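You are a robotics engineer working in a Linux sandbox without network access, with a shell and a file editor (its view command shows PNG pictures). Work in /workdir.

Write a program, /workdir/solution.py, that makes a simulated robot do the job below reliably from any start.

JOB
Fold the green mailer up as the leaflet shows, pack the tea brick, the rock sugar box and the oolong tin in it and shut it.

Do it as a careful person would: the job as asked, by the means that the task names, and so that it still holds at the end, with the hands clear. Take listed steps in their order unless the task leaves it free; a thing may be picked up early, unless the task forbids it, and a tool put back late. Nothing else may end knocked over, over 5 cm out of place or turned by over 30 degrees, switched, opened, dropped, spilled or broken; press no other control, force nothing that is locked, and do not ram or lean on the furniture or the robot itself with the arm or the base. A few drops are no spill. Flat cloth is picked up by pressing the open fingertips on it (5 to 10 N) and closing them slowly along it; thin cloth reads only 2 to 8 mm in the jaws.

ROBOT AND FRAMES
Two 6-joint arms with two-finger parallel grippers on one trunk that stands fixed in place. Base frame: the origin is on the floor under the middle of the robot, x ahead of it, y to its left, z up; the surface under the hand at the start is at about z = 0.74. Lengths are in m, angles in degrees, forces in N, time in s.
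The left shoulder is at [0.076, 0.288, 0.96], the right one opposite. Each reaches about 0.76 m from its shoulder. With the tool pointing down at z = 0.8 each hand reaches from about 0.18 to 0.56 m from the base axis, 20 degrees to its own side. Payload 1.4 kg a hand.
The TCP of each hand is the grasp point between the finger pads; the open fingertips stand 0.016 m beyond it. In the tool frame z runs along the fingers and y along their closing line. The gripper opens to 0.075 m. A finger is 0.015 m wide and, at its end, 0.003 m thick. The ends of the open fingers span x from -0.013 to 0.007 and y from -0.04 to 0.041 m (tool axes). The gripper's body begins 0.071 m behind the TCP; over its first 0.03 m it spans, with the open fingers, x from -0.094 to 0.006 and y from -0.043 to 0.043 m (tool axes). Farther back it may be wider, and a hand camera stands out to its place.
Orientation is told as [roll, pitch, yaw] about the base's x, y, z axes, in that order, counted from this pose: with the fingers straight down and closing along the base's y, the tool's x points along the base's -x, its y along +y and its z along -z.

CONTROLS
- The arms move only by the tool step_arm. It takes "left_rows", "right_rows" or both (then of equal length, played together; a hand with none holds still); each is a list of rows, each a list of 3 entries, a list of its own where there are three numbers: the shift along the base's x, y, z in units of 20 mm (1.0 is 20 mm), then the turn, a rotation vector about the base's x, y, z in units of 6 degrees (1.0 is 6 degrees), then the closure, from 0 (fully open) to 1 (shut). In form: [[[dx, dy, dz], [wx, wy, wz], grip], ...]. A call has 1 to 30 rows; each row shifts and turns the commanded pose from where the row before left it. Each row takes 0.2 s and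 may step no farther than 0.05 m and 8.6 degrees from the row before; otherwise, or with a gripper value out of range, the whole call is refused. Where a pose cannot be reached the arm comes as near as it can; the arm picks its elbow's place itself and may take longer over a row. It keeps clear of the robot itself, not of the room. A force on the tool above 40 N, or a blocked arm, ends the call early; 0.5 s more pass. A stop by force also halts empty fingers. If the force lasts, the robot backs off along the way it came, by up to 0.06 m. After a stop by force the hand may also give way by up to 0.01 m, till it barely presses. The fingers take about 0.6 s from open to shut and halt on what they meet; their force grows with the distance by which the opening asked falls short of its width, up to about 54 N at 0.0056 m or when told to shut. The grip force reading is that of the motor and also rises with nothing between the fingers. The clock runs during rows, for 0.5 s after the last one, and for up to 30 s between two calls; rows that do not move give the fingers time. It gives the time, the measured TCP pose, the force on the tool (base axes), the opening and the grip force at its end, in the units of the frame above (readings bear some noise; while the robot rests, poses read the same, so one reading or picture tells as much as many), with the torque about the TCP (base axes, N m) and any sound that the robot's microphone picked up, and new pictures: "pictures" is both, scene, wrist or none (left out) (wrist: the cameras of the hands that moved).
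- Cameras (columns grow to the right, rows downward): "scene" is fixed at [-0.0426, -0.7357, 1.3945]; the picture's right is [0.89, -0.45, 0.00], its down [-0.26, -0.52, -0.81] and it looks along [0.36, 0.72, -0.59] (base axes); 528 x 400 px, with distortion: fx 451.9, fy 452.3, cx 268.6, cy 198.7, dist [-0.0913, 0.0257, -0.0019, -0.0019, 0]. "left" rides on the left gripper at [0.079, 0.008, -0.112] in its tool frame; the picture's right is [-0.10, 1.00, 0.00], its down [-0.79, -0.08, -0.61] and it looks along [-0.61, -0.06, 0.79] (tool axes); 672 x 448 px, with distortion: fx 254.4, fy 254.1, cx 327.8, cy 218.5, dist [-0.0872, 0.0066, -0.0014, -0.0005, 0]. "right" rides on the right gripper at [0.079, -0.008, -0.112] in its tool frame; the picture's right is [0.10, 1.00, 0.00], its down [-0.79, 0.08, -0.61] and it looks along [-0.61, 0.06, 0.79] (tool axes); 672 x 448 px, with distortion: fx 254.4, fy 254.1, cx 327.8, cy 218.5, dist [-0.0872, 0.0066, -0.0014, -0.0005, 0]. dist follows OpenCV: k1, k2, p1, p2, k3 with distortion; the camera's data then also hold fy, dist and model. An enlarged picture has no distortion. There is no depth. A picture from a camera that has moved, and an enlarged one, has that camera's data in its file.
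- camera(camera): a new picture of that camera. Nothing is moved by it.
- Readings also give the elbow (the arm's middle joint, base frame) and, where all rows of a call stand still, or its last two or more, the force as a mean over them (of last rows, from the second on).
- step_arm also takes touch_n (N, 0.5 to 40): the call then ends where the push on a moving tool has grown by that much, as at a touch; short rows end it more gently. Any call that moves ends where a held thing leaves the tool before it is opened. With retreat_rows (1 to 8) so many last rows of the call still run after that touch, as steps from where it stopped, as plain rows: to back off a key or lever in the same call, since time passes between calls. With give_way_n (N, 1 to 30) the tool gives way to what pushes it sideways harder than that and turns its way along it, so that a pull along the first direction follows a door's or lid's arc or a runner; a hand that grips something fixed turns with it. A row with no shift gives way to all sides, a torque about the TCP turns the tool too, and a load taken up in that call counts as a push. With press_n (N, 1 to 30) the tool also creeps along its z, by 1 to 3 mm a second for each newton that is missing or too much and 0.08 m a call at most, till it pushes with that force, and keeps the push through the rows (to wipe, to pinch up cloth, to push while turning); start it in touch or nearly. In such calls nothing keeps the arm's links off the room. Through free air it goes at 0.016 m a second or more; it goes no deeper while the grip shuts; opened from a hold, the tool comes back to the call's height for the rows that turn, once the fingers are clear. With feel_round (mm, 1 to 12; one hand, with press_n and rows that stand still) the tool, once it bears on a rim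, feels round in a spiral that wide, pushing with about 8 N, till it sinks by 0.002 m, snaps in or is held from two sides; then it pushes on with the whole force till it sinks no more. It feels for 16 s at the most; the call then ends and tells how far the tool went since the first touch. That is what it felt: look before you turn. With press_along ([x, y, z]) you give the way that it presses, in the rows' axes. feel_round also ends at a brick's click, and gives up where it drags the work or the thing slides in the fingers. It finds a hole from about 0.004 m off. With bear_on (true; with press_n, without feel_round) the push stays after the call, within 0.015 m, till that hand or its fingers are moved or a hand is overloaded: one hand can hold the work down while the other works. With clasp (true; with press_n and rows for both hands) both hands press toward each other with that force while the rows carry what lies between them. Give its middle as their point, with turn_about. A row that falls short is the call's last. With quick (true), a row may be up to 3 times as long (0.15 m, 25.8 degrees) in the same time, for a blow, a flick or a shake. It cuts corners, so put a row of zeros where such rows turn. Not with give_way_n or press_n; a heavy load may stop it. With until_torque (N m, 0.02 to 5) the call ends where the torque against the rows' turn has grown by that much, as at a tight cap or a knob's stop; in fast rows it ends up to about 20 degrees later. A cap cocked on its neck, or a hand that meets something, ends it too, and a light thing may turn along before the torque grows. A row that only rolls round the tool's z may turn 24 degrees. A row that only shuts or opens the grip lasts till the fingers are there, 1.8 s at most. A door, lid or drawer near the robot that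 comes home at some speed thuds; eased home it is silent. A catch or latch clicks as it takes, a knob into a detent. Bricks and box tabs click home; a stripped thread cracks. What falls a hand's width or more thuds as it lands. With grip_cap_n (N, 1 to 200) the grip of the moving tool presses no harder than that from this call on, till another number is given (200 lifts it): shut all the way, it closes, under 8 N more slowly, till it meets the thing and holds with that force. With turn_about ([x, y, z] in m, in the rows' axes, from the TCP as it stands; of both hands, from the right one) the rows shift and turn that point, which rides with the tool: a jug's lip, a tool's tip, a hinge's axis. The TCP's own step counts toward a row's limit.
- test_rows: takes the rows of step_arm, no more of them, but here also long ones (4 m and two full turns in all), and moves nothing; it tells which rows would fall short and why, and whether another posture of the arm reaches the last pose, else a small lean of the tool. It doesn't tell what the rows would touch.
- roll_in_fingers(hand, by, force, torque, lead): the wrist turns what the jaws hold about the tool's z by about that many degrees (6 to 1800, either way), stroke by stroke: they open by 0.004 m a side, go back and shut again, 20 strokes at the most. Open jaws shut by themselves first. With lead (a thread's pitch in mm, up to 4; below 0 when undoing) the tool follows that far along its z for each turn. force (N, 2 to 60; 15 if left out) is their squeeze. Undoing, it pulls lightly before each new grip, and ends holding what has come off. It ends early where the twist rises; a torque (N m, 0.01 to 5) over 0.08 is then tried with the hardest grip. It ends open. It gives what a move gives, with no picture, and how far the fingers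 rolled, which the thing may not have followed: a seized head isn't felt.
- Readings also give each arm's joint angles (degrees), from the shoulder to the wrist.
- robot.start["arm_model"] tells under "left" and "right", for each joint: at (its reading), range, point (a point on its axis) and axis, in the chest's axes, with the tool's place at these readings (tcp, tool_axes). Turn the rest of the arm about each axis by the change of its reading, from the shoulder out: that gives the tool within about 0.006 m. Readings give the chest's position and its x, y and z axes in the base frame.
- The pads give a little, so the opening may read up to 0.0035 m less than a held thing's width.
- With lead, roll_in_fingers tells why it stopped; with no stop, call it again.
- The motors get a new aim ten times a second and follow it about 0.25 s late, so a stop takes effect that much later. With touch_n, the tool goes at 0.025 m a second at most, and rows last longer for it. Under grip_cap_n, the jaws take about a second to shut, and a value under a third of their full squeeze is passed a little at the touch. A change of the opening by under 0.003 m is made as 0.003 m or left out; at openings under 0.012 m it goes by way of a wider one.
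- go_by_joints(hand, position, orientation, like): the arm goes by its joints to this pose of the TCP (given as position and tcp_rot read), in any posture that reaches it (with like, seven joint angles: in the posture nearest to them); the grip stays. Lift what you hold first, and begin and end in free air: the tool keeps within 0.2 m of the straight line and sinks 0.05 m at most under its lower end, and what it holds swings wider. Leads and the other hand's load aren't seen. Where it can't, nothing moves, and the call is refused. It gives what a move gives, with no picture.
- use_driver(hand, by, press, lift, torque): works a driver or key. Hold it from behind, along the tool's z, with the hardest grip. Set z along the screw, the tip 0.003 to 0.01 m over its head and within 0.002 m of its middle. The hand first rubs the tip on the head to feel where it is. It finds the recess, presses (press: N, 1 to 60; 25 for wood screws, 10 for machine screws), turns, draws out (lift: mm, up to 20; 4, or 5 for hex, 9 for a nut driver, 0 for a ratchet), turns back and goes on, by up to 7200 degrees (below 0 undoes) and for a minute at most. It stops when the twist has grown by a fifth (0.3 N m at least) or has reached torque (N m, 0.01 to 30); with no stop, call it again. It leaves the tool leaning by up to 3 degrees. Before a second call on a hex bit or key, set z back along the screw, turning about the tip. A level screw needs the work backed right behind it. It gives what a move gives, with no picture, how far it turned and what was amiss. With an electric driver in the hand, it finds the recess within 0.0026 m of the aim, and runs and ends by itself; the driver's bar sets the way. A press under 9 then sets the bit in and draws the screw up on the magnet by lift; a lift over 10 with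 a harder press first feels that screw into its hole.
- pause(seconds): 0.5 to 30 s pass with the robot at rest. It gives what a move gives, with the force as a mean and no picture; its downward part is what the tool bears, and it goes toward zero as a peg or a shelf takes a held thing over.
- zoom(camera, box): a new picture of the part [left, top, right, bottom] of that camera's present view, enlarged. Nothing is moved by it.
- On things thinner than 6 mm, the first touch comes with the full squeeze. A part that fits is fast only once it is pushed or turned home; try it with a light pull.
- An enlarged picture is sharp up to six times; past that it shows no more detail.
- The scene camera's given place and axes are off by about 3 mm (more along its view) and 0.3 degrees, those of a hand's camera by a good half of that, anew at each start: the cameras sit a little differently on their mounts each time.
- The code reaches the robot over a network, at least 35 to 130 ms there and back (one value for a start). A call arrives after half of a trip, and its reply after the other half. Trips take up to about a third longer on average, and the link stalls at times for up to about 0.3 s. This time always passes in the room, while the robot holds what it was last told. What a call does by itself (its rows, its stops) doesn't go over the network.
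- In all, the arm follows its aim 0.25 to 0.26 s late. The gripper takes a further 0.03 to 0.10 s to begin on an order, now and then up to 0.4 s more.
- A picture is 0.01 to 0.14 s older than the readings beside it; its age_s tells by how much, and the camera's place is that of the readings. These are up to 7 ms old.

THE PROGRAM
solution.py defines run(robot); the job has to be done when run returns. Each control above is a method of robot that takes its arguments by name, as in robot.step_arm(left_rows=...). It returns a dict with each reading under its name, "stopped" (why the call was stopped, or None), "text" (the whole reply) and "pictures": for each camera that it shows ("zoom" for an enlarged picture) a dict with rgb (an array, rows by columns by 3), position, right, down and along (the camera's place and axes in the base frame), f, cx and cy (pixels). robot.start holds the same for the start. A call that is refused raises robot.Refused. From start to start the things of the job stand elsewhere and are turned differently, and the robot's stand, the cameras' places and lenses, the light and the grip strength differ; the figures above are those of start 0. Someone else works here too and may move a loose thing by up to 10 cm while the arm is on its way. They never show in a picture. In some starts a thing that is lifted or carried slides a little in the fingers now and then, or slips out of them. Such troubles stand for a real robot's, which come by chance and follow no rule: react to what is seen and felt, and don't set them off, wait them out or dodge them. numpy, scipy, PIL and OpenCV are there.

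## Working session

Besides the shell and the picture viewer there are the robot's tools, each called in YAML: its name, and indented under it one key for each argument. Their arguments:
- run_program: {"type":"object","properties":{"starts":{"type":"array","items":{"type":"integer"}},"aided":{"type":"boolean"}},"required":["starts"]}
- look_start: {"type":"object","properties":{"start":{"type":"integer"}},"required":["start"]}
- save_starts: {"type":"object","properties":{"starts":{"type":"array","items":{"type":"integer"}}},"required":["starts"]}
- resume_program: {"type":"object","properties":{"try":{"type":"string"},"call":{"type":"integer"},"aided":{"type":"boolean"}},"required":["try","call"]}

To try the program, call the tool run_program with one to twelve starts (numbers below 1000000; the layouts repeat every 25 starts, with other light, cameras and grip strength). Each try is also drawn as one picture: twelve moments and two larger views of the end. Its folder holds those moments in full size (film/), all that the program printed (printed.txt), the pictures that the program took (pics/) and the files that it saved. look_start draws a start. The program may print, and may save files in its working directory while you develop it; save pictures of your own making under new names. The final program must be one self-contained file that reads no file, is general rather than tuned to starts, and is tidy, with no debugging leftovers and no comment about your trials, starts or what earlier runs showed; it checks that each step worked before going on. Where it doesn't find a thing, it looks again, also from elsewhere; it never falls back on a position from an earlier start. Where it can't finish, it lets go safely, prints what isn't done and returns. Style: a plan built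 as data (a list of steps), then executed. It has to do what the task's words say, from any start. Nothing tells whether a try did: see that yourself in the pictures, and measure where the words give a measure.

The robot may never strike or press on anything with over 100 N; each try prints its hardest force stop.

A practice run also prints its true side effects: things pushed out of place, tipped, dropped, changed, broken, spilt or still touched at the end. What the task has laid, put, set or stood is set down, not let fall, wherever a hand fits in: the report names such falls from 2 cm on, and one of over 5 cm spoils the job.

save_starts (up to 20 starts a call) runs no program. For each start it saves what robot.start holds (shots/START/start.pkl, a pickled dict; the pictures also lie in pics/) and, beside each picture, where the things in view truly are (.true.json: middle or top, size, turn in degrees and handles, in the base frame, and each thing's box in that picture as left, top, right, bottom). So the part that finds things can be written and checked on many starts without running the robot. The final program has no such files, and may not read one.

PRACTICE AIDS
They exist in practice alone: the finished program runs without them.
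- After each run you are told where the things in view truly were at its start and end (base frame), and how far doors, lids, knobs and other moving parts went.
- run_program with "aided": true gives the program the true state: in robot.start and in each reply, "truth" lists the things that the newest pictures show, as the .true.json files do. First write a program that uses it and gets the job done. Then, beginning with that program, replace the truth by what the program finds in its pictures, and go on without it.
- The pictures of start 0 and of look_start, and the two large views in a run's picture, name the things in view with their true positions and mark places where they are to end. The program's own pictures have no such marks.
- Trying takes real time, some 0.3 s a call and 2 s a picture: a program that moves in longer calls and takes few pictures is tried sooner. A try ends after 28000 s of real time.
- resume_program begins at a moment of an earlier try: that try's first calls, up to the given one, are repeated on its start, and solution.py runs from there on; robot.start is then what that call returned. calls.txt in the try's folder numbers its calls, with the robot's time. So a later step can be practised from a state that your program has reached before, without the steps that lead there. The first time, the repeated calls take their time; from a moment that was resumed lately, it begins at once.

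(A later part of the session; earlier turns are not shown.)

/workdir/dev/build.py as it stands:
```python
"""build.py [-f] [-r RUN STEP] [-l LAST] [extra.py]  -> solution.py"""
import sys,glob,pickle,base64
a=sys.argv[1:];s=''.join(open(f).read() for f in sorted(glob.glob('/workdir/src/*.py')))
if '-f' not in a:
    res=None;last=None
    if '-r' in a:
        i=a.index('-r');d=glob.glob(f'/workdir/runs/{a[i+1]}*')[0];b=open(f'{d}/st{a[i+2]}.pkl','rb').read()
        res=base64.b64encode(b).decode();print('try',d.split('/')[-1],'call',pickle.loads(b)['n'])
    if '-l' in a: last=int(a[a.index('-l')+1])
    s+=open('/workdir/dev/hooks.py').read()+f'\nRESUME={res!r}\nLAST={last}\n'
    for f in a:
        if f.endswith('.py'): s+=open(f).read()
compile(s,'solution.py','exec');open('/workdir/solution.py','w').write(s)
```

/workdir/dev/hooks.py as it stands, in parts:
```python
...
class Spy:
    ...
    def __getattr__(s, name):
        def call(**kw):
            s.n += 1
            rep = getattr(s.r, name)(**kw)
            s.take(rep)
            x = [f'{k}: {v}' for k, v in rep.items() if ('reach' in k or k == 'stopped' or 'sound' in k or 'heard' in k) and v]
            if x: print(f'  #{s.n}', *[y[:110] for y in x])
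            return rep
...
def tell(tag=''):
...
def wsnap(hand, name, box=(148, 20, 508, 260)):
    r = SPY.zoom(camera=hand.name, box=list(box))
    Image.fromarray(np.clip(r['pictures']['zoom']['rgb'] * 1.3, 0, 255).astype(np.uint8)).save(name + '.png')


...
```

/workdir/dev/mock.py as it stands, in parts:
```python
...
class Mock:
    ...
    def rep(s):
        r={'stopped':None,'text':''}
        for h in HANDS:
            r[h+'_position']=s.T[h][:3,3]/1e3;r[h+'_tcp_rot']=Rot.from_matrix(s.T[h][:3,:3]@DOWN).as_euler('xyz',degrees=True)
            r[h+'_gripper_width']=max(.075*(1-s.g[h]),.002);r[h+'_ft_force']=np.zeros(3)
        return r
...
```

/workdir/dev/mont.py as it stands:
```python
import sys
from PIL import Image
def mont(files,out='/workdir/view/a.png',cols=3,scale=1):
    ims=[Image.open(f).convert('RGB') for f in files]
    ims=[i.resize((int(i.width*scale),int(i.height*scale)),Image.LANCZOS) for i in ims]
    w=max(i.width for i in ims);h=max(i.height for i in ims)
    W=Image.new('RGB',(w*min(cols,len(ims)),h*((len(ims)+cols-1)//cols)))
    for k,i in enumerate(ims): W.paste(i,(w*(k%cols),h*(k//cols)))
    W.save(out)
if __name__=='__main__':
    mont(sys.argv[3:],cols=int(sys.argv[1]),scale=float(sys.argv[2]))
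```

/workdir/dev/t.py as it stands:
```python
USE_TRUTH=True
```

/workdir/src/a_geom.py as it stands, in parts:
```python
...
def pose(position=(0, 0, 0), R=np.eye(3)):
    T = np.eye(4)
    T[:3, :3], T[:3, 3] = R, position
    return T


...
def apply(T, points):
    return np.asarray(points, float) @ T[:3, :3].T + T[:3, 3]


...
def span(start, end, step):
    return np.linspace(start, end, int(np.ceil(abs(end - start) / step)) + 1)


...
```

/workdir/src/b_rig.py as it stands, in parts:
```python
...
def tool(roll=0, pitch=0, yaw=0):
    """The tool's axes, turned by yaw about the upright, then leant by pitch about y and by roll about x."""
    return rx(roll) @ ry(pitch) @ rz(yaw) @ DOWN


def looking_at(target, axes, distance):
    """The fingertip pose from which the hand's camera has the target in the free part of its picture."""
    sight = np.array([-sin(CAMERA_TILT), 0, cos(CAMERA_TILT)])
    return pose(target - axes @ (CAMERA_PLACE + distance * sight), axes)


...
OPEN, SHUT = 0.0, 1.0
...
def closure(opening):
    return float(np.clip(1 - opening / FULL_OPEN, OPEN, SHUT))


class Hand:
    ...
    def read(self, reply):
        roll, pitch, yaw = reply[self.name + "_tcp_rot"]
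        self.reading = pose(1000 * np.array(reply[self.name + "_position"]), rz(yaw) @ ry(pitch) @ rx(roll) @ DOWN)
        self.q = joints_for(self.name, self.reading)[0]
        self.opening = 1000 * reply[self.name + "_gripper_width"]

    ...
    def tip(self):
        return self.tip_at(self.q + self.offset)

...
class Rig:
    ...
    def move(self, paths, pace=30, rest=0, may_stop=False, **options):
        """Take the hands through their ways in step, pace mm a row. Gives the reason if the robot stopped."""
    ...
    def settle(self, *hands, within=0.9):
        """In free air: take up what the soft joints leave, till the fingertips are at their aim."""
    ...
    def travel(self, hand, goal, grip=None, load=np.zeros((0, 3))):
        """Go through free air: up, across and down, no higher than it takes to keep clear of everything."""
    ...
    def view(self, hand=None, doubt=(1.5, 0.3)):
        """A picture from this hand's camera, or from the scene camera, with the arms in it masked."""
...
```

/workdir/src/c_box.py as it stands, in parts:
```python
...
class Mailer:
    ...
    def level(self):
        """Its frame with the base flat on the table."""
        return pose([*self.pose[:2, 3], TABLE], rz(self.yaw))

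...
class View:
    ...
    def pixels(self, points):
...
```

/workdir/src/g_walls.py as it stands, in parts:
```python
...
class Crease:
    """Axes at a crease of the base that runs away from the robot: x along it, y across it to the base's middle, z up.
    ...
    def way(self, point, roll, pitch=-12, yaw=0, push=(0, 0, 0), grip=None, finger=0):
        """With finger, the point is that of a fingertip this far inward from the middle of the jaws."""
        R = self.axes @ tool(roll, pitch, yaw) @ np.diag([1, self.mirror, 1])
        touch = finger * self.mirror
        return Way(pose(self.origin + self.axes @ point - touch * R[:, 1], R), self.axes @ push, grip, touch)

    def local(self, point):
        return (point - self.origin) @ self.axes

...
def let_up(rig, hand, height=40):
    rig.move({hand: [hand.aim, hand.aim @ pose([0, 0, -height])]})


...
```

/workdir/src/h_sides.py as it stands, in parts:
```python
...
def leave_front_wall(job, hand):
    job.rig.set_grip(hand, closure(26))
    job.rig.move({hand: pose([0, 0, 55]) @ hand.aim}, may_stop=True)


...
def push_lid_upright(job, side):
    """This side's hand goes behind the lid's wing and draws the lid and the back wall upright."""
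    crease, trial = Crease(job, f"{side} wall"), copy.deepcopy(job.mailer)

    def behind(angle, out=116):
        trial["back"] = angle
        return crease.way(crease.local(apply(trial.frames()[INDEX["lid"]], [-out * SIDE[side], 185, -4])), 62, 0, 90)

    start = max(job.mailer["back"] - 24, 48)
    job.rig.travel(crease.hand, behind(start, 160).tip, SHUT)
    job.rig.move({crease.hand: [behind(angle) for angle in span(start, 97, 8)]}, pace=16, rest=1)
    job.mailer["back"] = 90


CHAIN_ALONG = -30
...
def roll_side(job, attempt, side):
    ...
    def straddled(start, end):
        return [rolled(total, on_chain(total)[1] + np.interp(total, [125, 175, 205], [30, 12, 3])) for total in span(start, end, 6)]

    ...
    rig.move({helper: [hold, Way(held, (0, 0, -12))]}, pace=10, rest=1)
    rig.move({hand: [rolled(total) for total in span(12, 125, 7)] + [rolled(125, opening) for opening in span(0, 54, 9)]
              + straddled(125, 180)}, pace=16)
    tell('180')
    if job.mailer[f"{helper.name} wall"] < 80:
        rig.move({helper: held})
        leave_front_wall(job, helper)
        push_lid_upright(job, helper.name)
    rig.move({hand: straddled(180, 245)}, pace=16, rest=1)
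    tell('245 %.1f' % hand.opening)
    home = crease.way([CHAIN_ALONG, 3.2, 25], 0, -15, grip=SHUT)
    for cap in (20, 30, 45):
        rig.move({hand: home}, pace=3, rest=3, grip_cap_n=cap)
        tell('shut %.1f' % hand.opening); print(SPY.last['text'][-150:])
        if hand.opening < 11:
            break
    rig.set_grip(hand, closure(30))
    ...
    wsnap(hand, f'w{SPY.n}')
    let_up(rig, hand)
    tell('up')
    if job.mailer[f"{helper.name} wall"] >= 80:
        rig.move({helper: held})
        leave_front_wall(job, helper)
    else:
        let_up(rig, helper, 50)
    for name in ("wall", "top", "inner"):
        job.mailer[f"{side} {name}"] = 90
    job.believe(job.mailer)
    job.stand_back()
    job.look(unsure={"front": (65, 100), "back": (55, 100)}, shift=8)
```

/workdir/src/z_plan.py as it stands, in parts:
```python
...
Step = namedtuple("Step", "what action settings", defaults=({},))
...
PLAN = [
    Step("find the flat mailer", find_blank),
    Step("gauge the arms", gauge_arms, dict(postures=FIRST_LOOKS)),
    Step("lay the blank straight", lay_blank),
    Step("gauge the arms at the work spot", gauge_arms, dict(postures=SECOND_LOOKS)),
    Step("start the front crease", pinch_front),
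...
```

View /workdir/view/a.png

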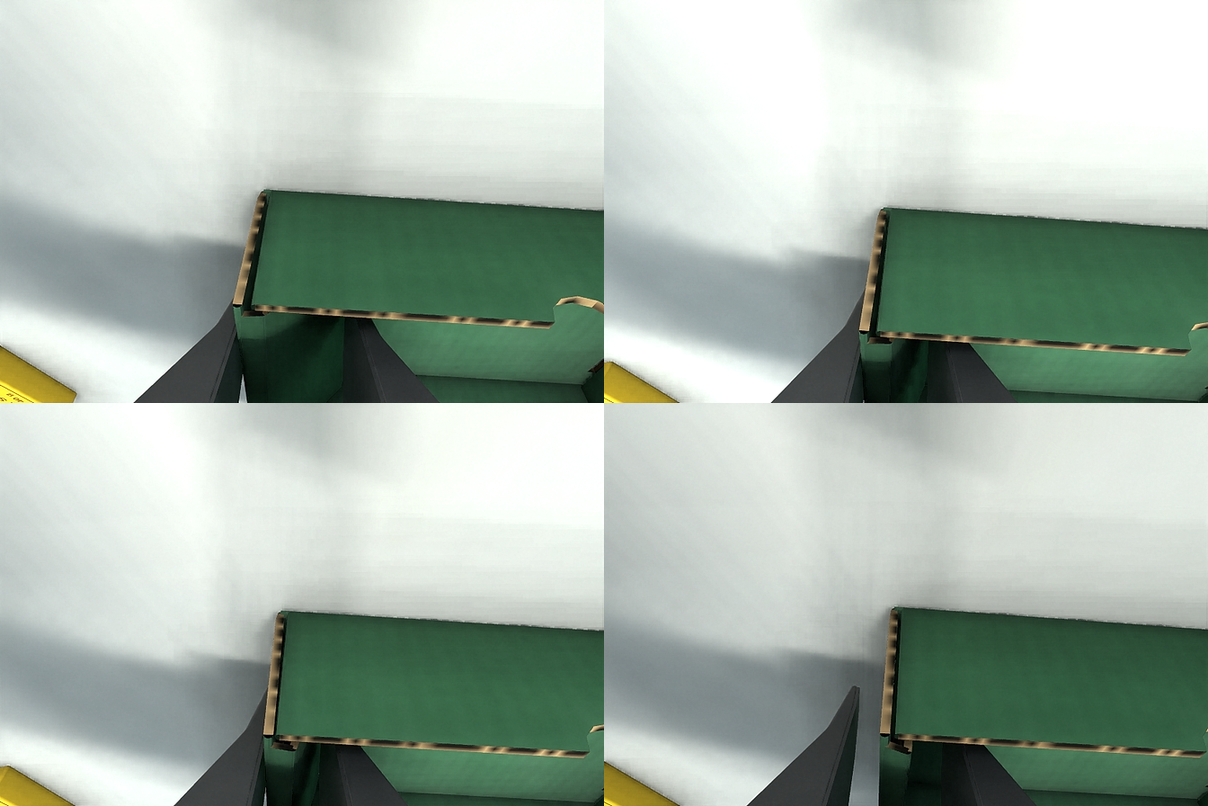

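View /workdir/runs/039_start1/film.png

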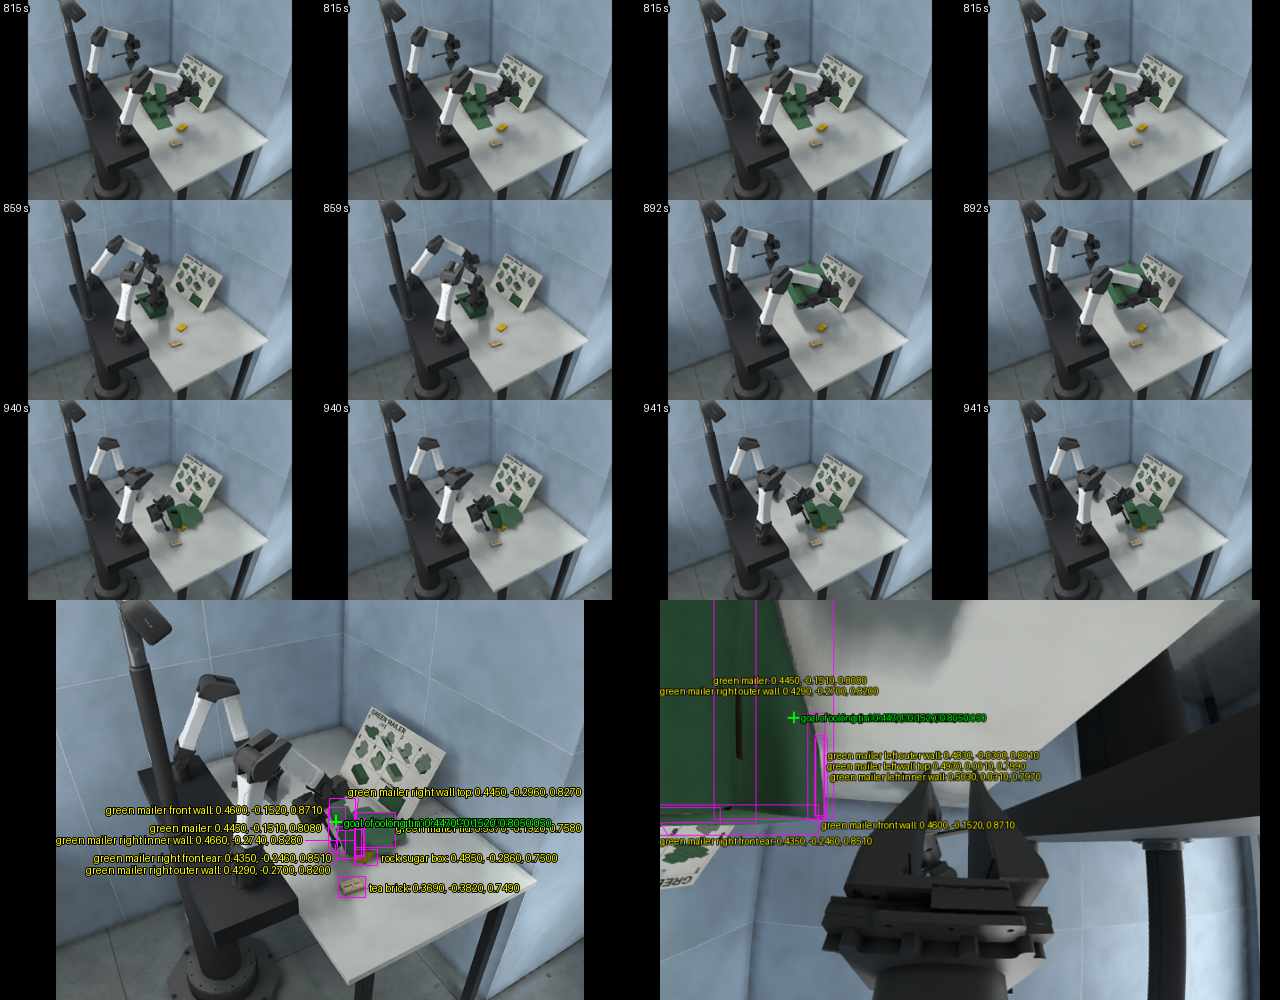

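```bash
cd /workdir
python3 - <<'E'
import re
p='/workdir/dev/hooks.py';s=open(p).read()
s=s.replace("""x = [f'{k}: {v}' for k, v in rep.items() if ('reach' in k or k == 'stopped' or 'sound' in k or 'heard' in k) and v]
            if x: print(f'  #{s.n}', *[y[:110] for y in x])""","""x = [f'{k}: {v}' for k, v in rep.items() if ('reach' in k or k == 'stopped') and v]
            x += [l for l in rep.get('text', '').split('\\n') if any(w in l for w in ('click', 'sound', 'heard', 'thud', 'crack'))]
            if x: print(f'  #{s.n}', *[y[:110] for y in x])""")
open(p,'w').write(s)
p='/workdir/src/h_sides.py';s=open(p).read()
a=s.index("    rig.move({hand: straddled(180, 245)}")
b=s.index("    for name in (\"wall\", \"top\", \"inner\"):")
s=s[:a]+'''    rig.move({hand: straddled(180, 230)}, pace=16, rest=1)
    tell('230 %.1f' % hand.opening)

    def low(opening, press=0):
        return crease.way([CHAIN_ALONG, opening / 2 - 1.5, 5], 0, -15, push=(0, 0, -press), grip=closure(opening))

    rig.move({hand: [low(38, 6)]}, pace=6, rest=2)
    tell('low %.1f %s' % (hand.opening, crease.local(hand.tip[:3, 3])))
    rig.move({hand: [low(38)]}, pace=6, rest=1)
    tell('low %.1f %s' % (hand.opening, crease.local(hand.tip[:3, 3])))
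    for cap in (15, 25, 35, 50):
        rig.move({hand: low(9)._replace(grip=SHUT)}, pace=3, rest=3, grip_cap_n=cap)
        tell('shut %.1f %s' % (hand.opening, crease.local(hand.tip[:3, 3])))
        if hand.opening < 10:
            break
    print(SPY.last['text'], list(SPY.last))
    for cap in (8, 3):
        rig.move({hand: hand.way}, rest=3, grip_cap_n=cap)
        tell('ease %.1f' % hand.opening)
    for opening in (13, 17, 25):
        rig.move({hand: low(opening)}, rest=2)
        tell('open %.1f' % hand.opening)
    wsnap(hand, f'w{SPY.n}')
    rig.move({hand: pose([0, 0, 75]) @ hand.aim})
    tell('up')
    if job.mailer[f"{helper.name} wall"] >= 80:
        rig.move({helper: held})
        leave_front_wall(job, helper)
    else:
        let_up(rig, helper, 50)
'''+s[b:]
open(p,'w').write(s)
E
python3 dev/build.py -r 037 14 -l 15 dev/t.py && python3 dev/mock.py 1 | tail -3
```

```text
try 037_start1 call 344
#373 up T@413.0,-7.0,-96.0 t0 fr=82 ba=91 li=-3 LFE=83 LBE=92 LG=-1 RFE=83 RBE=74 ~
#376 [14] roll the right side wall over (0s) @403.8,-14.2,-97.0 fr=88 ba=88 li=-3 LFE=83 LBE=92 LG=-1 RFE=83 RBE=74 RW=90 RT=90 RI=90 | T@413.0,-7.0,-96.0 t0 fr=82 ba=91 li=-3 LFE=83 LBE=92 LG=-1 RFE=83 RBE=74 ~
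rows 258 pics 0
```

resume_program:
  try: "037_start1"
  call: 344
  aided: true

```text
start 1: the program ran to its end; ended at 891 s after 36 calls; force stops 0; side effects: none; picture: runs/040_start1/film.png
truly, at the start (base frame, m): green mailer middle [0.44, -0.079, 0.741], turned 1.0 degrees; tea brick middle [0.369, -0.382, 0.749], turned -7.0 degrees; green mailer inside top [0.44, -0.075, 0.743], turned 1.0 degrees; rock sugar box middle [0.478, -0.285, 0.75], turned -161.0 degrees; oolong tin middle [0.355, 0.316, 0.75], turned 75.0 degrees; green mailer left front ear middle [0.32, -0.167, 0.741], turned to -0.0 degrees (shut 90.0, open 0.0); green mailer left back ear middle [0.318, 0.006, 0.741], turned to 0.0 degrees (shut 90.0, open 0.0); green mailer left lid wing middle [0.33, 0.096, 0.741], turned to 0.0 degrees (shut 90.0, open 0.0); green mailer front wall middle [0.441, -0.167, 0.741], turned to 0.0 degrees (shut 90.0, open 0.0); green mailer left outer wall middle [0.313, -0.08, 0.741], turned to -0.0 degrees (shut 90.0, open 0.0); green mailer left wall top middle [0.28, -0.081, 0.741], turned to 0.0 degrees (shut 90.0, open 0.0); green mailer left inner wall middle [0.249, -0.081, 0.741], turned to 0.0 degrees (shut 90.0, open 0.0); green mailer back wall middle [0.439, 0.009, 0.741], turned to -0.0 degrees (shut 90.0, open 0.0); green mailer lid middle [0.438, 0.096, 0.741], turned to -0.0 degrees (shut 90.0, open 0.0); green mailer tuck flap middle [0.437, 0.178, 0.741], turned to -0.0 degrees (shut 90.0, open 0.0); green mailer right front ear middle [0.562, -0.164, 0.741], turned to -0.0 degrees (shut 90.0, open 0.0)
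truly, at the end (base frame, m): green mailer middle [0.407, 0.009, 0.741], turned -95.0 degrees; tea brick middle [0.369, -0.382, 0.749], turned -7.0 degrees; green mailer inside top [0.411, 0.009, 0.743], turned -95.0 degrees; rock sugar box middle [0.478, -0.285, 0.75], turned -161.0 degrees; oolong tin middle [0.355, 0.316, 0.75], turned 75.0 degrees; green mailer right inner wall middle [0.396, -0.114, 0.818], turned to 6.9 degrees (shut 90.0, open 0.0); green mailer right lid wing middle [0.457, -0.104, 0.858], turned to 0.0 degrees (shut 90.0, open 0.0); green mailer right wall top middle [0.395, -0.126, 0.788], turned to 57.5 degrees (shut 90.0, open 0.0); green mailer left lid wing middle [0.476, 0.112, 0.858], turned to 1.5 degrees (shut 90.0, open 0.0); green mailer left inner wall middle [0.424, 0.2, 0.742], turned to -0.0 degrees (shut 90.0, open 0.0); green mailer right outer wall middle [0.397, -0.108, 0.763], turned to 48.6 degrees (shut 90.0, open 0.0); green mailer left front ear middle [0.381, 0.11, 0.77], turned to 83.0 degrees (shut 90.0, open 0.0); green mailer left wall top middle [0.421, 0.169, 0.742], turned to 0.4 degrees (shut 90.0, open 0.0); green mailer right front ear middle [0.365, -0.085, 0.77], turned to 84.8 degrees (shut 90.0, open 0.0); green mailer right back ear middle [0.431, -0.089, 0.769], turned to 86.7 degrees (shut 90.0, open 0.0); green mailer left outer wall middle [0.418, 0.136, 0.742], turned to 0.0 degrees (shut 90.0, open 0.0)
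truly, parts that move: green mailer left front ear turns from 90 (shut) to 0 (open) degrees: -0 at the start, -0 to 83.2 on the way, 83 at the end; green mailer left back ear turns from 90 (shut) to 0 (open) degrees: 0 at the start, 0 to 92.4 on the way, 92.4 at the end; green mailer left lid wing turns from 90 (shut) to 0 (open) degrees: 0 at the start, -1 to 3.1 on the way, 1.5 at the end; green mailer front wall turns from 90 (shut) to 0 (open) degrees: 0 at the start, 0 to 90 on the way, 87.9 at the end; green mailer left outer wall turns from 90 (shut) to 0 (open) degrees: -0 at the start, -0 to 0.2 on the way, 0 at the end; green mailer left wall top turns from 90 (shut) to 0 (open) degrees: 0 at the start, 0 to 0.4 on the way, 0.4 at the end; green mailer left inner wall turns from 90 (shut) to 0 (open) degrees: 0 at the start, 0 to 0 on the way, -0 at the end; green mailer back wall turns from 90 (shut) to 0 (open) degrees: -0 at the start, -0 to 91.8 on the way, 90.9 at the end
LT,LI
#367 shut 0.0 [-25.1   3.4  54.2] T@411.0,-2.0,-94.0 t0 fr=88 ba=92 LFE=83 LBE=92 LG=3 RFE=89 RBE=89 RW=82 RT=99 ~ba,LFE,LW,LT,LI
time: 869.9
left_position: [0.4861, 0.1123, 0.8773]
left_tcp_rot: [10.9, -62.9, -107.6]
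left_ft_force: [2.1, 0.1, -0.5]
left_mean force: [0.96, 0.33, 0.05]
left_wrist_torque: [0.01, -0.01, -0.02]
left_gripper_width: 0.0
left_finger_force: 41.7
left_joint angles: [7.7, 42.1, 0.0, 82.9, 50.4, 26.7, -90.3]
left_elbow: [0.255, 0.2731, 1.156]
right_position: [0.3697, -0.0911, 0.8136]
right_tcp_rot: [2.7, -18.5, -7.9]
right_ft_force: [-7.7, -4.6, 29.7]
right_mean force: [-6.99, -4.57, 30.48]
right_wrist_torque: [-0.12, 0.18, -0.01]
right_gripper_width: 0.0
right_finger_force: 41.1
right_joint angles: [34.2, 25.2, 0.0, 113.0, 26.1, 100.2, 40.3]
right_elbow: [0.169, -0.2261, 1.199]
right joints allow a turn about the tool's z of: [70.0, -170.0]
chest position: [-0.0004, 0.0001, 0.9599]
chest axes: [[1.0, 0.0, 0.0005], [0.0, 1.0, 0.0], [-0.0005, 0.0, 1.0]] ['stopped', 'text', 'time', 'left_position', 'left_tcp_rot', 'left_ft_force', 'left_mean force', 'left_wrist_torque', 'left_gripper_width', 'left_finger_force', 'left_joint angles', 'left_elbow', 'right_position', 'right_tcp_rot', 'right_ft_force', 'right_mean force', 'right_wrist_torque', 'right_gripper_width', 'right_finger_force', 'right_joint angles', 'right_elbow', "right joints allow a turn about the tool's z of", 'chest position', 'chest axes', 'truth', 'pictures']
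#368 ease 0.0 T@411.0,-2.0,-94.0 t0 fr=88 ba=92 LFE=83 LBE=92 LG=3 RFE=89 RBE=89 RW=82 RT=99 ~ba,LFE,LW,LT,LI
#369 ease 0.0 T@411.0,-2.0,-94.0 t0 fr=88 ba=92 LFE=83 LBE=92 LG=3 RFE=89 RBE=89 RW=83 RT=99 ~ba,LFE,LW,LT,LI
#370 open 12.9 T@411.0,-2.0,-94.0 t0 fr=88 ba=92 LFE=83 LBE=92 LG=3 RFE=88 RBE=89 RW=80 RT=99 RI=2 ~fl,LFE,LW,LT,LI
#371 open 16.8 T@411.0,-2.0,-94.0 t0 fr=88 ba=92 LFE=83 LBE=92 LG=3 RFE=88 RBE=89 RW=80 RT=98 RI=2 ~fl,LFE,LW,LT,LI
#372 open 24.9 T@411.0,-2.0,-94.0 t0 fr=88 ba=92 LFE=83 LBE=92 LG=3 RFE=88 RBE=89 RW=79 RT=98 RI=4 ~fl,LFE,LW,LT,LI
#374 up T@407.0,2.0,-94.0 t0 fr=88 ba=92 li=-1 LFE=83 LBE=92 LG=2 RFE=88 RBE=89 RW=72 RT=70 RI=9 ~ba,LFE,LW,LT,LI
#380 look s611 m0.28 d [-11.5 -10.2] -0.6 fr:85/88 ba:91/91 RFE:81/85 RBE:76/87 RW:93/49 RT:90/58 RI:90/7
#380 [14] roll the right side wall over (1s) @395.5,-1.2,-95.6 fr=88 ba=91 li=-1 LFE=83 LBE=92 LG=2 RFE=85 RBE=87 RW=49 RT=58 RI=7 | T@407.0,9.0,-95.0 t0 fr=88 ba=91 li=-1 LFE=83 LBE=92 LG=2 RFE=85 RBE=87 RW=49 RT=58 RI=7 ~fr,ba,li,fl,LBE
```

```bash
cd /workdir && head -12 runs/040_start1/printed.txt; python3 dev/mont.py 1 1 runs/040_start1/w*.png
```

```text
#354 under T@408.0,-6.0,-96.0 t22 fr=61 ba=83 li=-3 LFE=83 LBE=92 LG=-1 RFE=83 RBE=74 ~li,fl,LI,LG,RG
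#357 180 T@411.0,-5.0,-96.0 t0 fr=90 ba=80 li=-3 LFE=83 LBE=92 LG=-1 RFE=89 RBE=89 RW=86 RT=73 RI=15 ~li,fl,LT,LI,LG
#363 230 36.3 T@408.0,-6.0,-95.0 t0 fr=88 ba=92 li=-1 LFE=83 LBE=92 LG=2 RFE=89 RBE=89 RW=84 RT=88 RI=12 ~fl,LFE,LW,LT,LI
#364 low 36.3 [-32.7   8.   51.1] T@408.0,-6.0,-95.0 t0 fr=88 ba=92 li=-1 LFE=83 LBE=92 LG=2 RFE=88 RBE=89 RW=80 RT=94 RI=11 ~fl,LFE,LW,LT,LI
#365 low 36.6 [-31.   10.3  53. ] T@408.0,-5.0,-95.0 t0 fr=88 ba=92 li=-1 LFE=83 LBE=92 LG=2 RFE=88 RBE=89 RW=80 RT=93 RI=11 ~fl,LFE,LW,LT,LI
#366 shut 14.1 [-29.6   0.2  55.2] T@408.0,-5.0,-95.0 t0 fr=88 ba=92 li=-1 LFE=83 LBE=92 LG=2 RFE=89 RBE=89 RW=81 RT=94 RI=9 ~fl,LFE,LW,LT,LI
#367 shut 0.0 [-25.1   3.4  54.2] T@411.0,-2.0,-94.0 t0 fr=88 ba=92 LFE=83 LBE=92 LG=3 RFE=89 RBE=89 RW=82 RT=99 ~ba,LFE,LW,LT,LI
time: 869.9
left_position: [0.4861, 0.1123, 0.8773]
left_tcp_rot: [10.9, -62.9, -107.6]
left_ft_force: [2.1, 0.1, -0.5]
left_mean force: [0.96, 0.33, 0.05]
```

View /workdir/view/a.png

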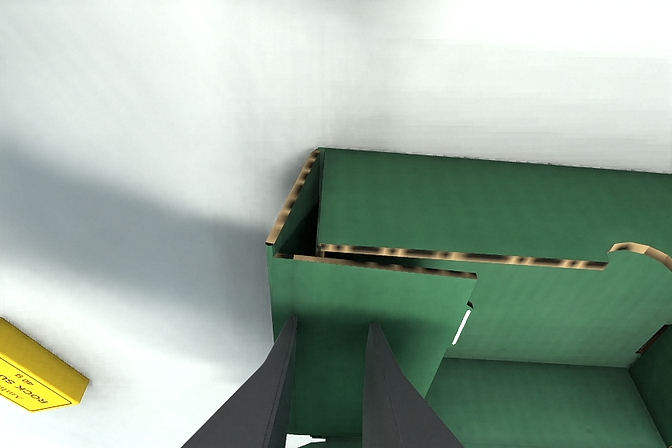

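```bash
cd /workdir && python3 - <<'E'
p='/workdir/src/h_sides.py';s=open(p).read()
s=s.replace("np.interp(total, [125, 175, 205], [30, 12, 3])","np.interp(total, [125, 205, 225], [30, 24, 3])")
s=s.replace("span(start, 97, 8)","span(start, 94, 8)")
s=s.replace("""    rig.move({hand: straddled(180, 230)}, pace=16, rest=1)
""","""    rig.move({hand: straddled(180, 205)}, pace=16, rest=2)
    tell('205 %.1f %s' % (hand.opening, (hand.tip - hand.aim)[:3, 3]))
    rig.move({hand: straddled(205, 230)}, pace=8, rest=1)
""")
s=s.replace("    print(SPY.last['text'], list(SPY.last))\n","")
open(p,'w').write(s)
E
python3 dev/build.py -r 037 14 -l 15 dev/t.py && python3 dev/mock.py 1 | tail -1
```

```text
try 037_start1 call 344
rows 262 pics 0
```

resume_program:
  try: "037_start1"
  call: 344
  aided: true

```text
start 1: the program ran to its end; ended at 893 s after 37 calls; force stops 0; side effects: none; picture: runs/041_start1/film.png
truly, at the start (base frame, m): green mailer middle [0.44, -0.079, 0.741], turned 1.0 degrees; tea brick middle [0.369, -0.382, 0.749], turned -7.0 degrees; green mailer inside top [0.44, -0.075, 0.743], turned 1.0 degrees; rock sugar box middle [0.478, -0.285, 0.75], turned -161.0 degrees; oolong tin middle [0.355, 0.316, 0.75], turned 75.0 degrees; green mailer left front ear middle [0.32, -0.167, 0.741], turned to -0.0 degrees (shut 90.0, open 0.0); green mailer left back ear middle [0.318, 0.006, 0.741], turned to 0.0 degrees (shut 90.0, open 0.0); green mailer left lid wing middle [0.33, 0.096, 0.741], turned to 0.0 degrees (shut 90.0, open 0.0); green mailer front wall middle [0.441, -0.167, 0.741], turned to 0.0 degrees (shut 90.0, open 0.0); green mailer left outer wall middle [0.313, -0.08, 0.741], turned to -0.0 degrees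 (shut 90.0, open 0.0); green mailer left wall top middle [0.28, -0.081, 0.741], turned to 0.0 degrees (shut 90.0, open 0.0); green mailer left inner wall middle [0.249, -0.081, 0.741], turned to 0.0 degrees (shut 90.0, open 0.0); green mailer back wall middle [0.439, 0.009, 0.741], turned to -0.0 degrees (shut 90.0, open 0.0); green mailer lid middle [0.438, 0.096, 0.741], turned to -0.0 degrees (shut 90.0, open 0.0); green mailer tuck flap middle [0.437, 0.178, 0.741], turned to -0.0 degrees (shut 90.0, open 0.0); green mailer right front ear middle [0.562, -0.164, 0.741], turned to -0.0 degrees (shut 90.0, open 0.0)
truly, at the end (base frame, m): green mailer middle [0.41, -0.005, 0.741], turned -95.0 degrees; tea brick middle [0.369, -0.382, 0.749], turned -7.0 degrees; green mailer inside top [0.414, -0.005, 0.743], turned -95.0 degrees; rock sugar box middle [0.478, -0.285, 0.75], turned -161.0 degrees; oolong tin middle [0.355, 0.316, 0.75], turned 75.0 degrees; green mailer right lid wing middle [0.459, -0.117, 0.858], turned to 0.0 degrees (shut 90.0, open 0.0); green mailer right wall top middle [0.403, -0.1, 0.801], turned to 70.4 degrees (shut 90.0, open 0.0); green mailer left lid wing middle [0.476, 0.099, 0.858], turned to 1.5 degrees (shut 90.0, open 0.0); green mailer left inner wall middle [0.425, 0.186, 0.742], turned to 0.0 degrees (shut 90.0, open 0.0); green mailer right outer wall middle [0.402, -0.103, 0.771], turned to 89.6 degrees (shut 90.0, open 0.0); green mailer right front ear middle [0.37, -0.097, 0.769], turned to 89.5 degrees (shut 90.0, open 0.0); green mailer right inner wall middle [0.403, -0.094, 0.773], turned to 104.6 degrees (shut 90.0, open 0.0); green mailer left wall top middle [0.423, 0.155, 0.742], turned to 0.4 degrees (shut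 90.0, open 0.0); green mailer left front ear middle [0.385, 0.096, 0.769], turned to 82.8 degrees (shut 90.0, open 0.0); green mailer tuck flap middle [0.467, -0.009, 0.94], turned to 0.7 degrees (shut 90.0, open 0.0); green mailer left outer wall middle [0.42, 0.122, 0.742], turned to 0.1 degrees (shut 90.0, open 0.0)
truly, parts that move: green mailer left front ear turns from 90 (shut) to 0 (open) degrees: -0 at the start, -0 to 83.2 on the way, 82.8 at the end; green mailer left back ear turns from 90 (shut) to 0 (open) degrees: 0 at the start, 0 to 92.4 on the way, 92.3 at the end; green mailer left lid wing turns from 90 (shut) to 0 (open) degrees: 0 at the start, -1 to 2.2 on the way, 1.5 at the end; green mailer front wall turns from 90 (shut) to 0 (open) degrees: 0 at the start, 0 to 89.9 on the way, 89.9 at the end; green mailer left outer wall turns from 90 (shut) to 0 (open) degrees: -0 at the start, -0 to 0.1 on the way, 0.1 at the end; green mailer left wall top turns from 90 (shut) to 0 (open) degrees: 0 at the start, 0 to 0.4 on the way, 0.4 at the end; green mailer left inner wall turns from 90 (shut) to 0 (open) degrees: 0 at the start, 0 to 0 on the way, 0 at the end; green mailer back wall turns from 90 (shut) to 0 (open) degrees: -0 at the start, -0 to 91.9 on the way, 91.4 at the end
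#354 under T@408.0,-6.0,-96.0 t21 fr=62 ba=83 li=-3 LFE=83 LBE=92 LG=-1 RFE=83 RBE=74 ~li,fl,LI,LG,RG
#357 180 T@411.0,-6.0,-96.0 t0 fr=90 ba=80 li=-3 LFE=83 LBE=92 LG=-1 RFE=89 RBE=89 RW=86 RT=75 RI=14 ~li,fl,LT,LI,LG
#363 205 67.2 [-0.   1.2  0.5] T@409.0,-6.0,-95.0 t0 fr=90 ba=92 li=-2 LFE=83 LBE=92 LG=1 RFE=89 RBE=89 RW=84 RT=87 RI=26 ~fl,LFE,LW,LT,LI
#364 230 35.4 T@409.0,-10.0,-95.0 t0 fr=90 ba=91 li=-2 LFE=83 LBE=92 LG=1 RFE=90 RBE=90 RW=90 RT=99 RI=35 ~fl,LFE,LW,LT,LI
#365 low 38.1 [-33.5  12.6   4.2] T@408.0,-11.0,-95.0 t0 fr=90 ba=91 li=-2 LFE=83 LBE=92 LG=1 RFE=90 RBE=90 RW=90 RT=99 RI=52 ~fl,LFE,LW,LT,LI
#366 low 38.1 [-32.6  14.5   5.1] T@409.0,-10.0,-95.0 t0 fr=90 ba=91 li=-2 LFE=83 LBE=92 LG=1 RFE=90 RBE=90 RW=90 RT=99 RI=52 ~fl,LFE,LW,LT,LI
#367 shut 25.2 [-30.    9.    5.6] T@410.0,-8.0,-95.0 t0 fr=90 ba=91 li=-2 LFE=83 LBE=92 LG=2 RFE=90 RBE=90 RW=89 RT=89 RI=75 ~fl,LFE,LW,LT,LI
#368 shut 8.7 [-30.8   5.4   5.5] T@410.0,-4.0,-95.0 t0 fr=90 ba=92 li=-1 LFE=83 LBE=92 LG=2 RFE=90 RBE=90 RW=90 RT=70 RI=110 ~fl,LFE,LW,LT,LI
#369 ease 9.3 T@411.0,-5.0,-95.0 t0 fr=90 ba=92 li=-1 LFE=83 LBE=92 LG=2 RFE=90 RBE=90 RW=90 RT=70 RI=110 ~fl,LFE,LW,LT,LI
#370 ease 9.3 T@411.0,-5.0,-95.0 t0 fr=90 ba=92 li=-1 LFE=83 LBE=92 LG=2 RFE=90 RBE=90 RW=90 RT=70 RI=110 ~fl,LFE,LW,LT,LI
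#371 open 14.1 T@411.0,-6.0,-95.0 t0 fr=90 ba=91 li=-2 LFE=83 LBE=92 LG=2 RFE=90 RBE=90 RW=90 RT=70 RI=105 ~fl,LFE,LW,LT,LI
#372 open 17.1 T@411.0,-6.0,-95.0 t0 fr=90 ba=91 li=-2 LFE=83 LBE=92 LG=2 RFE=90 RBE=90 RW=90 RT=70 RI=105 ~fl,LFE,LW,LT,LI
#373 open 25.2 T@411.0,-6.0,-95.0 t0 fr=90 ba=91 li=-2 LFE=83 LBE=92 LG=2 RFE=90 RBE=90 RW=90 RT=70 RI=105 ~fl,LFE,LW,LT,LI
#375 up T@410.0,-5.0,-95.0 t0 fr=90 ba=91 li=-2 LFE=83 LBE=92 LG=2 RFE=90 RBE=90 RW=90 RT=70 RI=105 ~ba,LFE,LW,LT,LI
#381 look s626 m0.20 d [-9.5 -7.3] -0.1 fr:87/90 ba:92/91 RFE:81/90 RBE:76/90 RT:89/70 RI:90/105
#381 [14] roll the right side wall over (1s) @400.5,-12.3,-95.1 fr=90 ba=91 li=-2 LFE=83 LBE=92 LG=2 RFE=90 RBE=90 RW=90 RT=70 RI=105 | T@410.0,-5.0,-95.0 t0 fr=90 ba=91 li=-2 LFE=83 LBE=92 LG=2 RFE=90 RBE=90 RW=90 RT=70 RI=105 ~fr,ba,li,LBE,RBE
```

```bash
cd /workdir && cat > dev/x3.py <<'E'
USE_TRUTH=True
def fine(tag, side='right'):
    T=SPY.T
    print(f'#{SPY.n}', tag, *['%.1f'%T[f'{side} {n}']['now'] for n in ('outer wall','wall top','inner wall')], 'tilt', T['green mailer']['tilt'], 'open %.1f'%getattr(JOB.rig,side).opening)
def peek(job, hand, point, name, half=45):
    v=job.rig.view(hand); u=v.pixels(point); h=half*v.picture['f']/np.linalg.norm(point-v.pose[:3,3])
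    wsnap(hand,name,[int(u[0]-1.5*h),int(u[1]-h),int(u[0]+1.5*h),int(u[1]+h)])
def exper(job, attempt):
    rig, crease = job.rig, Crease(job, "right wall")
    hand, helper = crease.hand, crease.helper
    target=apply(job.mailer.level(),[92,0,4])
    def spyat():
        rig.travel(helper, looking_at(target, tool(-52,-10,0), 215))
    spyat(); peek(job,helper,target,'p0'); fine('start')
    def low(opening, press=0, roll=0, z=5):
        return crease.way([CHAIN_ALONG, opening / 2 - 1.5, z], roll, -15, push=(0, 0, -press), grip=closure(opening))
    rig.travel(hand, low(30,z=80).tip, closure(36)); rig.settle(hand)
    rig.move({hand: low(30)._replace(grip=None)},pace=12); fine('down')
    for cap in (15,50):
        rig.move({hand: low(9)._replace(grip=SHUT)}, pace=3, rest=3, grip_cap_n=cap); fine(f'cap{cap}')
    peek(job,helper,target,'p1')
    for roll in (-3,-6,-10):
        rig.move({hand: low(9,10,roll,3)._replace(grip=SHUT)}, pace=3, rest=3, grip_cap_n=12); fine(f'roll{roll}')
    peek(job,helper,target,'p2')
    rig.move({hand: low(20,10,-10,3)}, pace=3, rest=3); fine('open')
    rig.move({hand: low(30)}, pace=3, rest=3); fine('open')
    rig.move({hand: pose([0, 0, 75]) @ hand.aim})
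    peek(job,helper,target,'p3'); fine('end')
PLAN[15]=Step('exper',exper)
E
python3 dev/build.py -r 041 15 -l 16 dev/x3.py && python3 dev/mock.py 1 | tail -4
```

```text
try 041_start1 call 381
#401 open 89.6 70.4 104.6 tilt 0 open 30.0
#404 end 89.6 70.4 104.6 tilt 0 open 30.0
#404 [15] exper (1s) @400.5,-12.3,-95.1 fr=90 ba=91 li=-2 LFE=83 LBE=92 LG=2 RFE=90 RBE=90 RW=90 RT=70 RI=105 | T@410.0,-5.0,-95.0 t0 fr=90 ba=91 li=-2 LFE=83 LBE=92 LG=2 RFE=90 RBE=90 RW=90 RT=70 RI=105 ~
rows 105 pics 4
```

resume_program:
  try: "041_start1"
  call: 381
  aided: true

```text
start 1: the program ran to its end; ended at 930 s after 25 calls; force stops 3, the hardest at 46 N; side effects: gift front is still touched; gift left side is still touched; picture: runs/042_start1/film.png
truly, at the start (base frame, m): green mailer middle [0.44, -0.079, 0.741], turned 1.0 degrees; tea brick middle [0.369, -0.382, 0.749], turned -7.0 degrees; green mailer inside top [0.44, -0.075, 0.743], turned 1.0 degrees; rock sugar box middle [0.478, -0.285, 0.75], turned -161.0 degrees; oolong tin middle [0.355, 0.316, 0.75], turned 75.0 degrees; green mailer left front ear middle [0.32, -0.167, 0.741], turned to -0.0 degrees (shut 90.0, open 0.0); green mailer left back ear middle [0.318, 0.006, 0.741], turned to 0.0 degrees (shut 90.0, open 0.0); green mailer left lid wing middle [0.33, 0.096, 0.741], turned to 0.0 degrees (shut 90.0, open 0.0); green mailer front wall middle [0.441, -0.167, 0.741], turned to 0.0 degrees (shut 90.0, open 0.0); green mailer left outer wall middle [0.313, -0.08, 0.741], turned to -0.0 degrees (shut 90.0, open 0.0); green mailer left wall top middle [0.28, -0.081, 0.741], turned to 0.0 degrees (shut 90.0, open 0.0); green mailer left inner wall middle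 [0.249, -0.081, 0.741], turned to 0.0 degrees (shut 90.0, open 0.0); green mailer back wall middle [0.439, 0.009, 0.741], turned to -0.0 degrees (shut 90.0, open 0.0); green mailer lid middle [0.438, 0.096, 0.741], turned to -0.0 degrees (shut 90.0, open 0.0); green mailer tuck flap middle [0.437, 0.178, 0.741], turned to -0.0 degrees (shut 90.0, open 0.0); green mailer right front ear middle [0.562, -0.164, 0.741], turned to -0.0 degrees (shut 90.0, open 0.0)
truly, at the end (base frame, m): green mailer middle [0.38, -0.046, 0.798], turned -68.0 degrees; tea brick middle [0.369, -0.382, 0.749], turned -7.0 degrees; green mailer inside top [0.382, -0.045, 0.795], turned -68.0 degrees; rock sugar box middle [0.478, -0.285, 0.75], turned -161.0 degrees; oolong tin middle [0.355, 0.316, 0.75], turned 75.0 degrees; green mailer front wall middle [0.391, -0.042, 0.862], turned to 92.2 degrees (shut 90.0, open 0.0); green mailer right front ear middle [0.431, -0.129, 0.836], turned to 88.3 degrees (shut 90.0, open 0.0); green mailer left front ear middle [0.358, 0.053, 0.837], turned to 79.2 degrees (shut 90.0, open 0.0); green mailer lid middle [0.501, 0.003, 0.743], turned to -3.9 degrees (shut 90.0, open 0.0); green mailer left outer wall middle [0.332, 0.072, 0.799], turned to 0.6 degrees (shut 90.0, open 0.0); green mailer right outer wall middle [0.443, -0.146, 0.804], turned to 50.9 degrees (shut 90.0, open 0.0); green mailer right inner wall middle [0.473, -0.123, 0.814], turned to 58.9 degrees (shut 90.0, open 0.0); green mailer left lid wing middle [0.462, 0.104, 0.744], turned to 1.4 degrees (shut 90.0, open 0.0); green mailer right wall top middle [0.473, -0.153, 0.811], turned to 53.7 degrees (shut 90.0, open 0.0); green mailer left wall top middle [0.321, 0.102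, 0.799], turned to 0.4 degrees (shut 90.0, open 0.0); green mailer right lid wing middle [0.543, -0.097, 0.743], turned to 0.0 degrees (shut 90.0, open 0.0)
truly, parts that move: green mailer left front ear turns from 90 (shut) to 0 (open) degrees: -0 at the start, -0 to 83.2 on the way, 79.2 at the end; green mailer left back ear turns from 90 (shut) to 0 (open) degrees: 0 at the start, 0 to 92.4 on the way, 92.2 at the end; green mailer left lid wing turns from 90 (shut) to 0 (open) degrees: 0 at the start, -1 to 2.2 on the way, 1.4 at the end; green mailer front wall turns from 90 (shut) to 0 (open) degrees: 0 at the start, 0 to 92.3 on the way, 92.2 at the end; green mailer left outer wall turns from 90 (shut) to 0 (open) degrees: -0 at the start, -0 to 1.6 on the way, 0.6 at the end; green mailer left wall top turns from 90 (shut) to 0 (open) degrees: 0 at the start, 0 to 0.4 on the way, 0.4 at the end; green mailer left inner wall turns from 90 (shut) to 0 (open) degrees: 0 at the start, 0 to 0 on the way, 0 at the end; green mailer back wall turns from 90 (shut) to 0 (open) degrees: -0 at the start, -0 to 91.9 on the way, 77.1 at the end
#385 start 89.5 70.5 104.3 tilt 72 open 25.2
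  #390 stopped: stopped in row 4 (right hand): the force on the tool passed its limit at 46 N (the readings are from 
exper: the arm stopped: stopped in row 4 (right hand): the force on the tool passed its limit at 46 N (the readings are from after the stop); the commanded pose is now the measured one
#393 start 51.1 53.7 59.0 tilt 71 open 36.0
  #398 stopped: stopped in row 4 (right hand): the force on the tool passed its limit at 45 N (the readings are from 
exper: the arm stopped: stopped in row 4 (right hand): the force on the tool passed its limit at 45 N (the readings are from after the stop); the commanded pose is now the measured one
#401 start 50.9 53.7 58.9 tilt 74 open 36.0
  #406 stopped: stopped in row 4 (right hand): the force on the tool passed its limit at 45 N (the readings are from 
exper: the arm stopped: stopped in row 4 (right hand): the force on the tool passed its limit at 45 N (the readings are from after the stop); the commanded pose is now the measured one
#406 [15] exper (1s) @400.5,-12.3,-95.1 fr=90 ba=91 li=-2 LFE=83 LBE=92 LG=2 RFE=90 RBE=90 RW=90 RT=70 RI=105 | T@380.0,-46.0,-68.0 t74 fr=92 ba=77 li=-4 LFE=79 LBE=92 LG=1 RFE=88 RBE=77 RW=51 RT=54 RI=59 ~fl,LT,LI,RT,RG
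FAILED at 15 exper
```

```bash
cd /workdir && ls runs/042_start1/film; python3 dev/mont.py 3 0.7 runs/042_start1/film/0[0-4]*.png runs/042_start1/p0.png; cat runs/042_start1/calls.txt | tail -28 | head -8 | cut -c1-200
```

```text
00_815s.png
01_815s.png
02_858s.png
03_858s.png
04_858s.png
05_858s.png
06_893s.png
07_893s.png
08_893s.png
09_893s.png
10_930s.png
11_930s.png
379 892.5 s camera
380 892.6 s camera
381 892.8 s camera
382 893.9 s pause
383 900.4 s step_arm
384 900.4 s camera
385 900.6 s zoom
386 906.2 s step_arm
```

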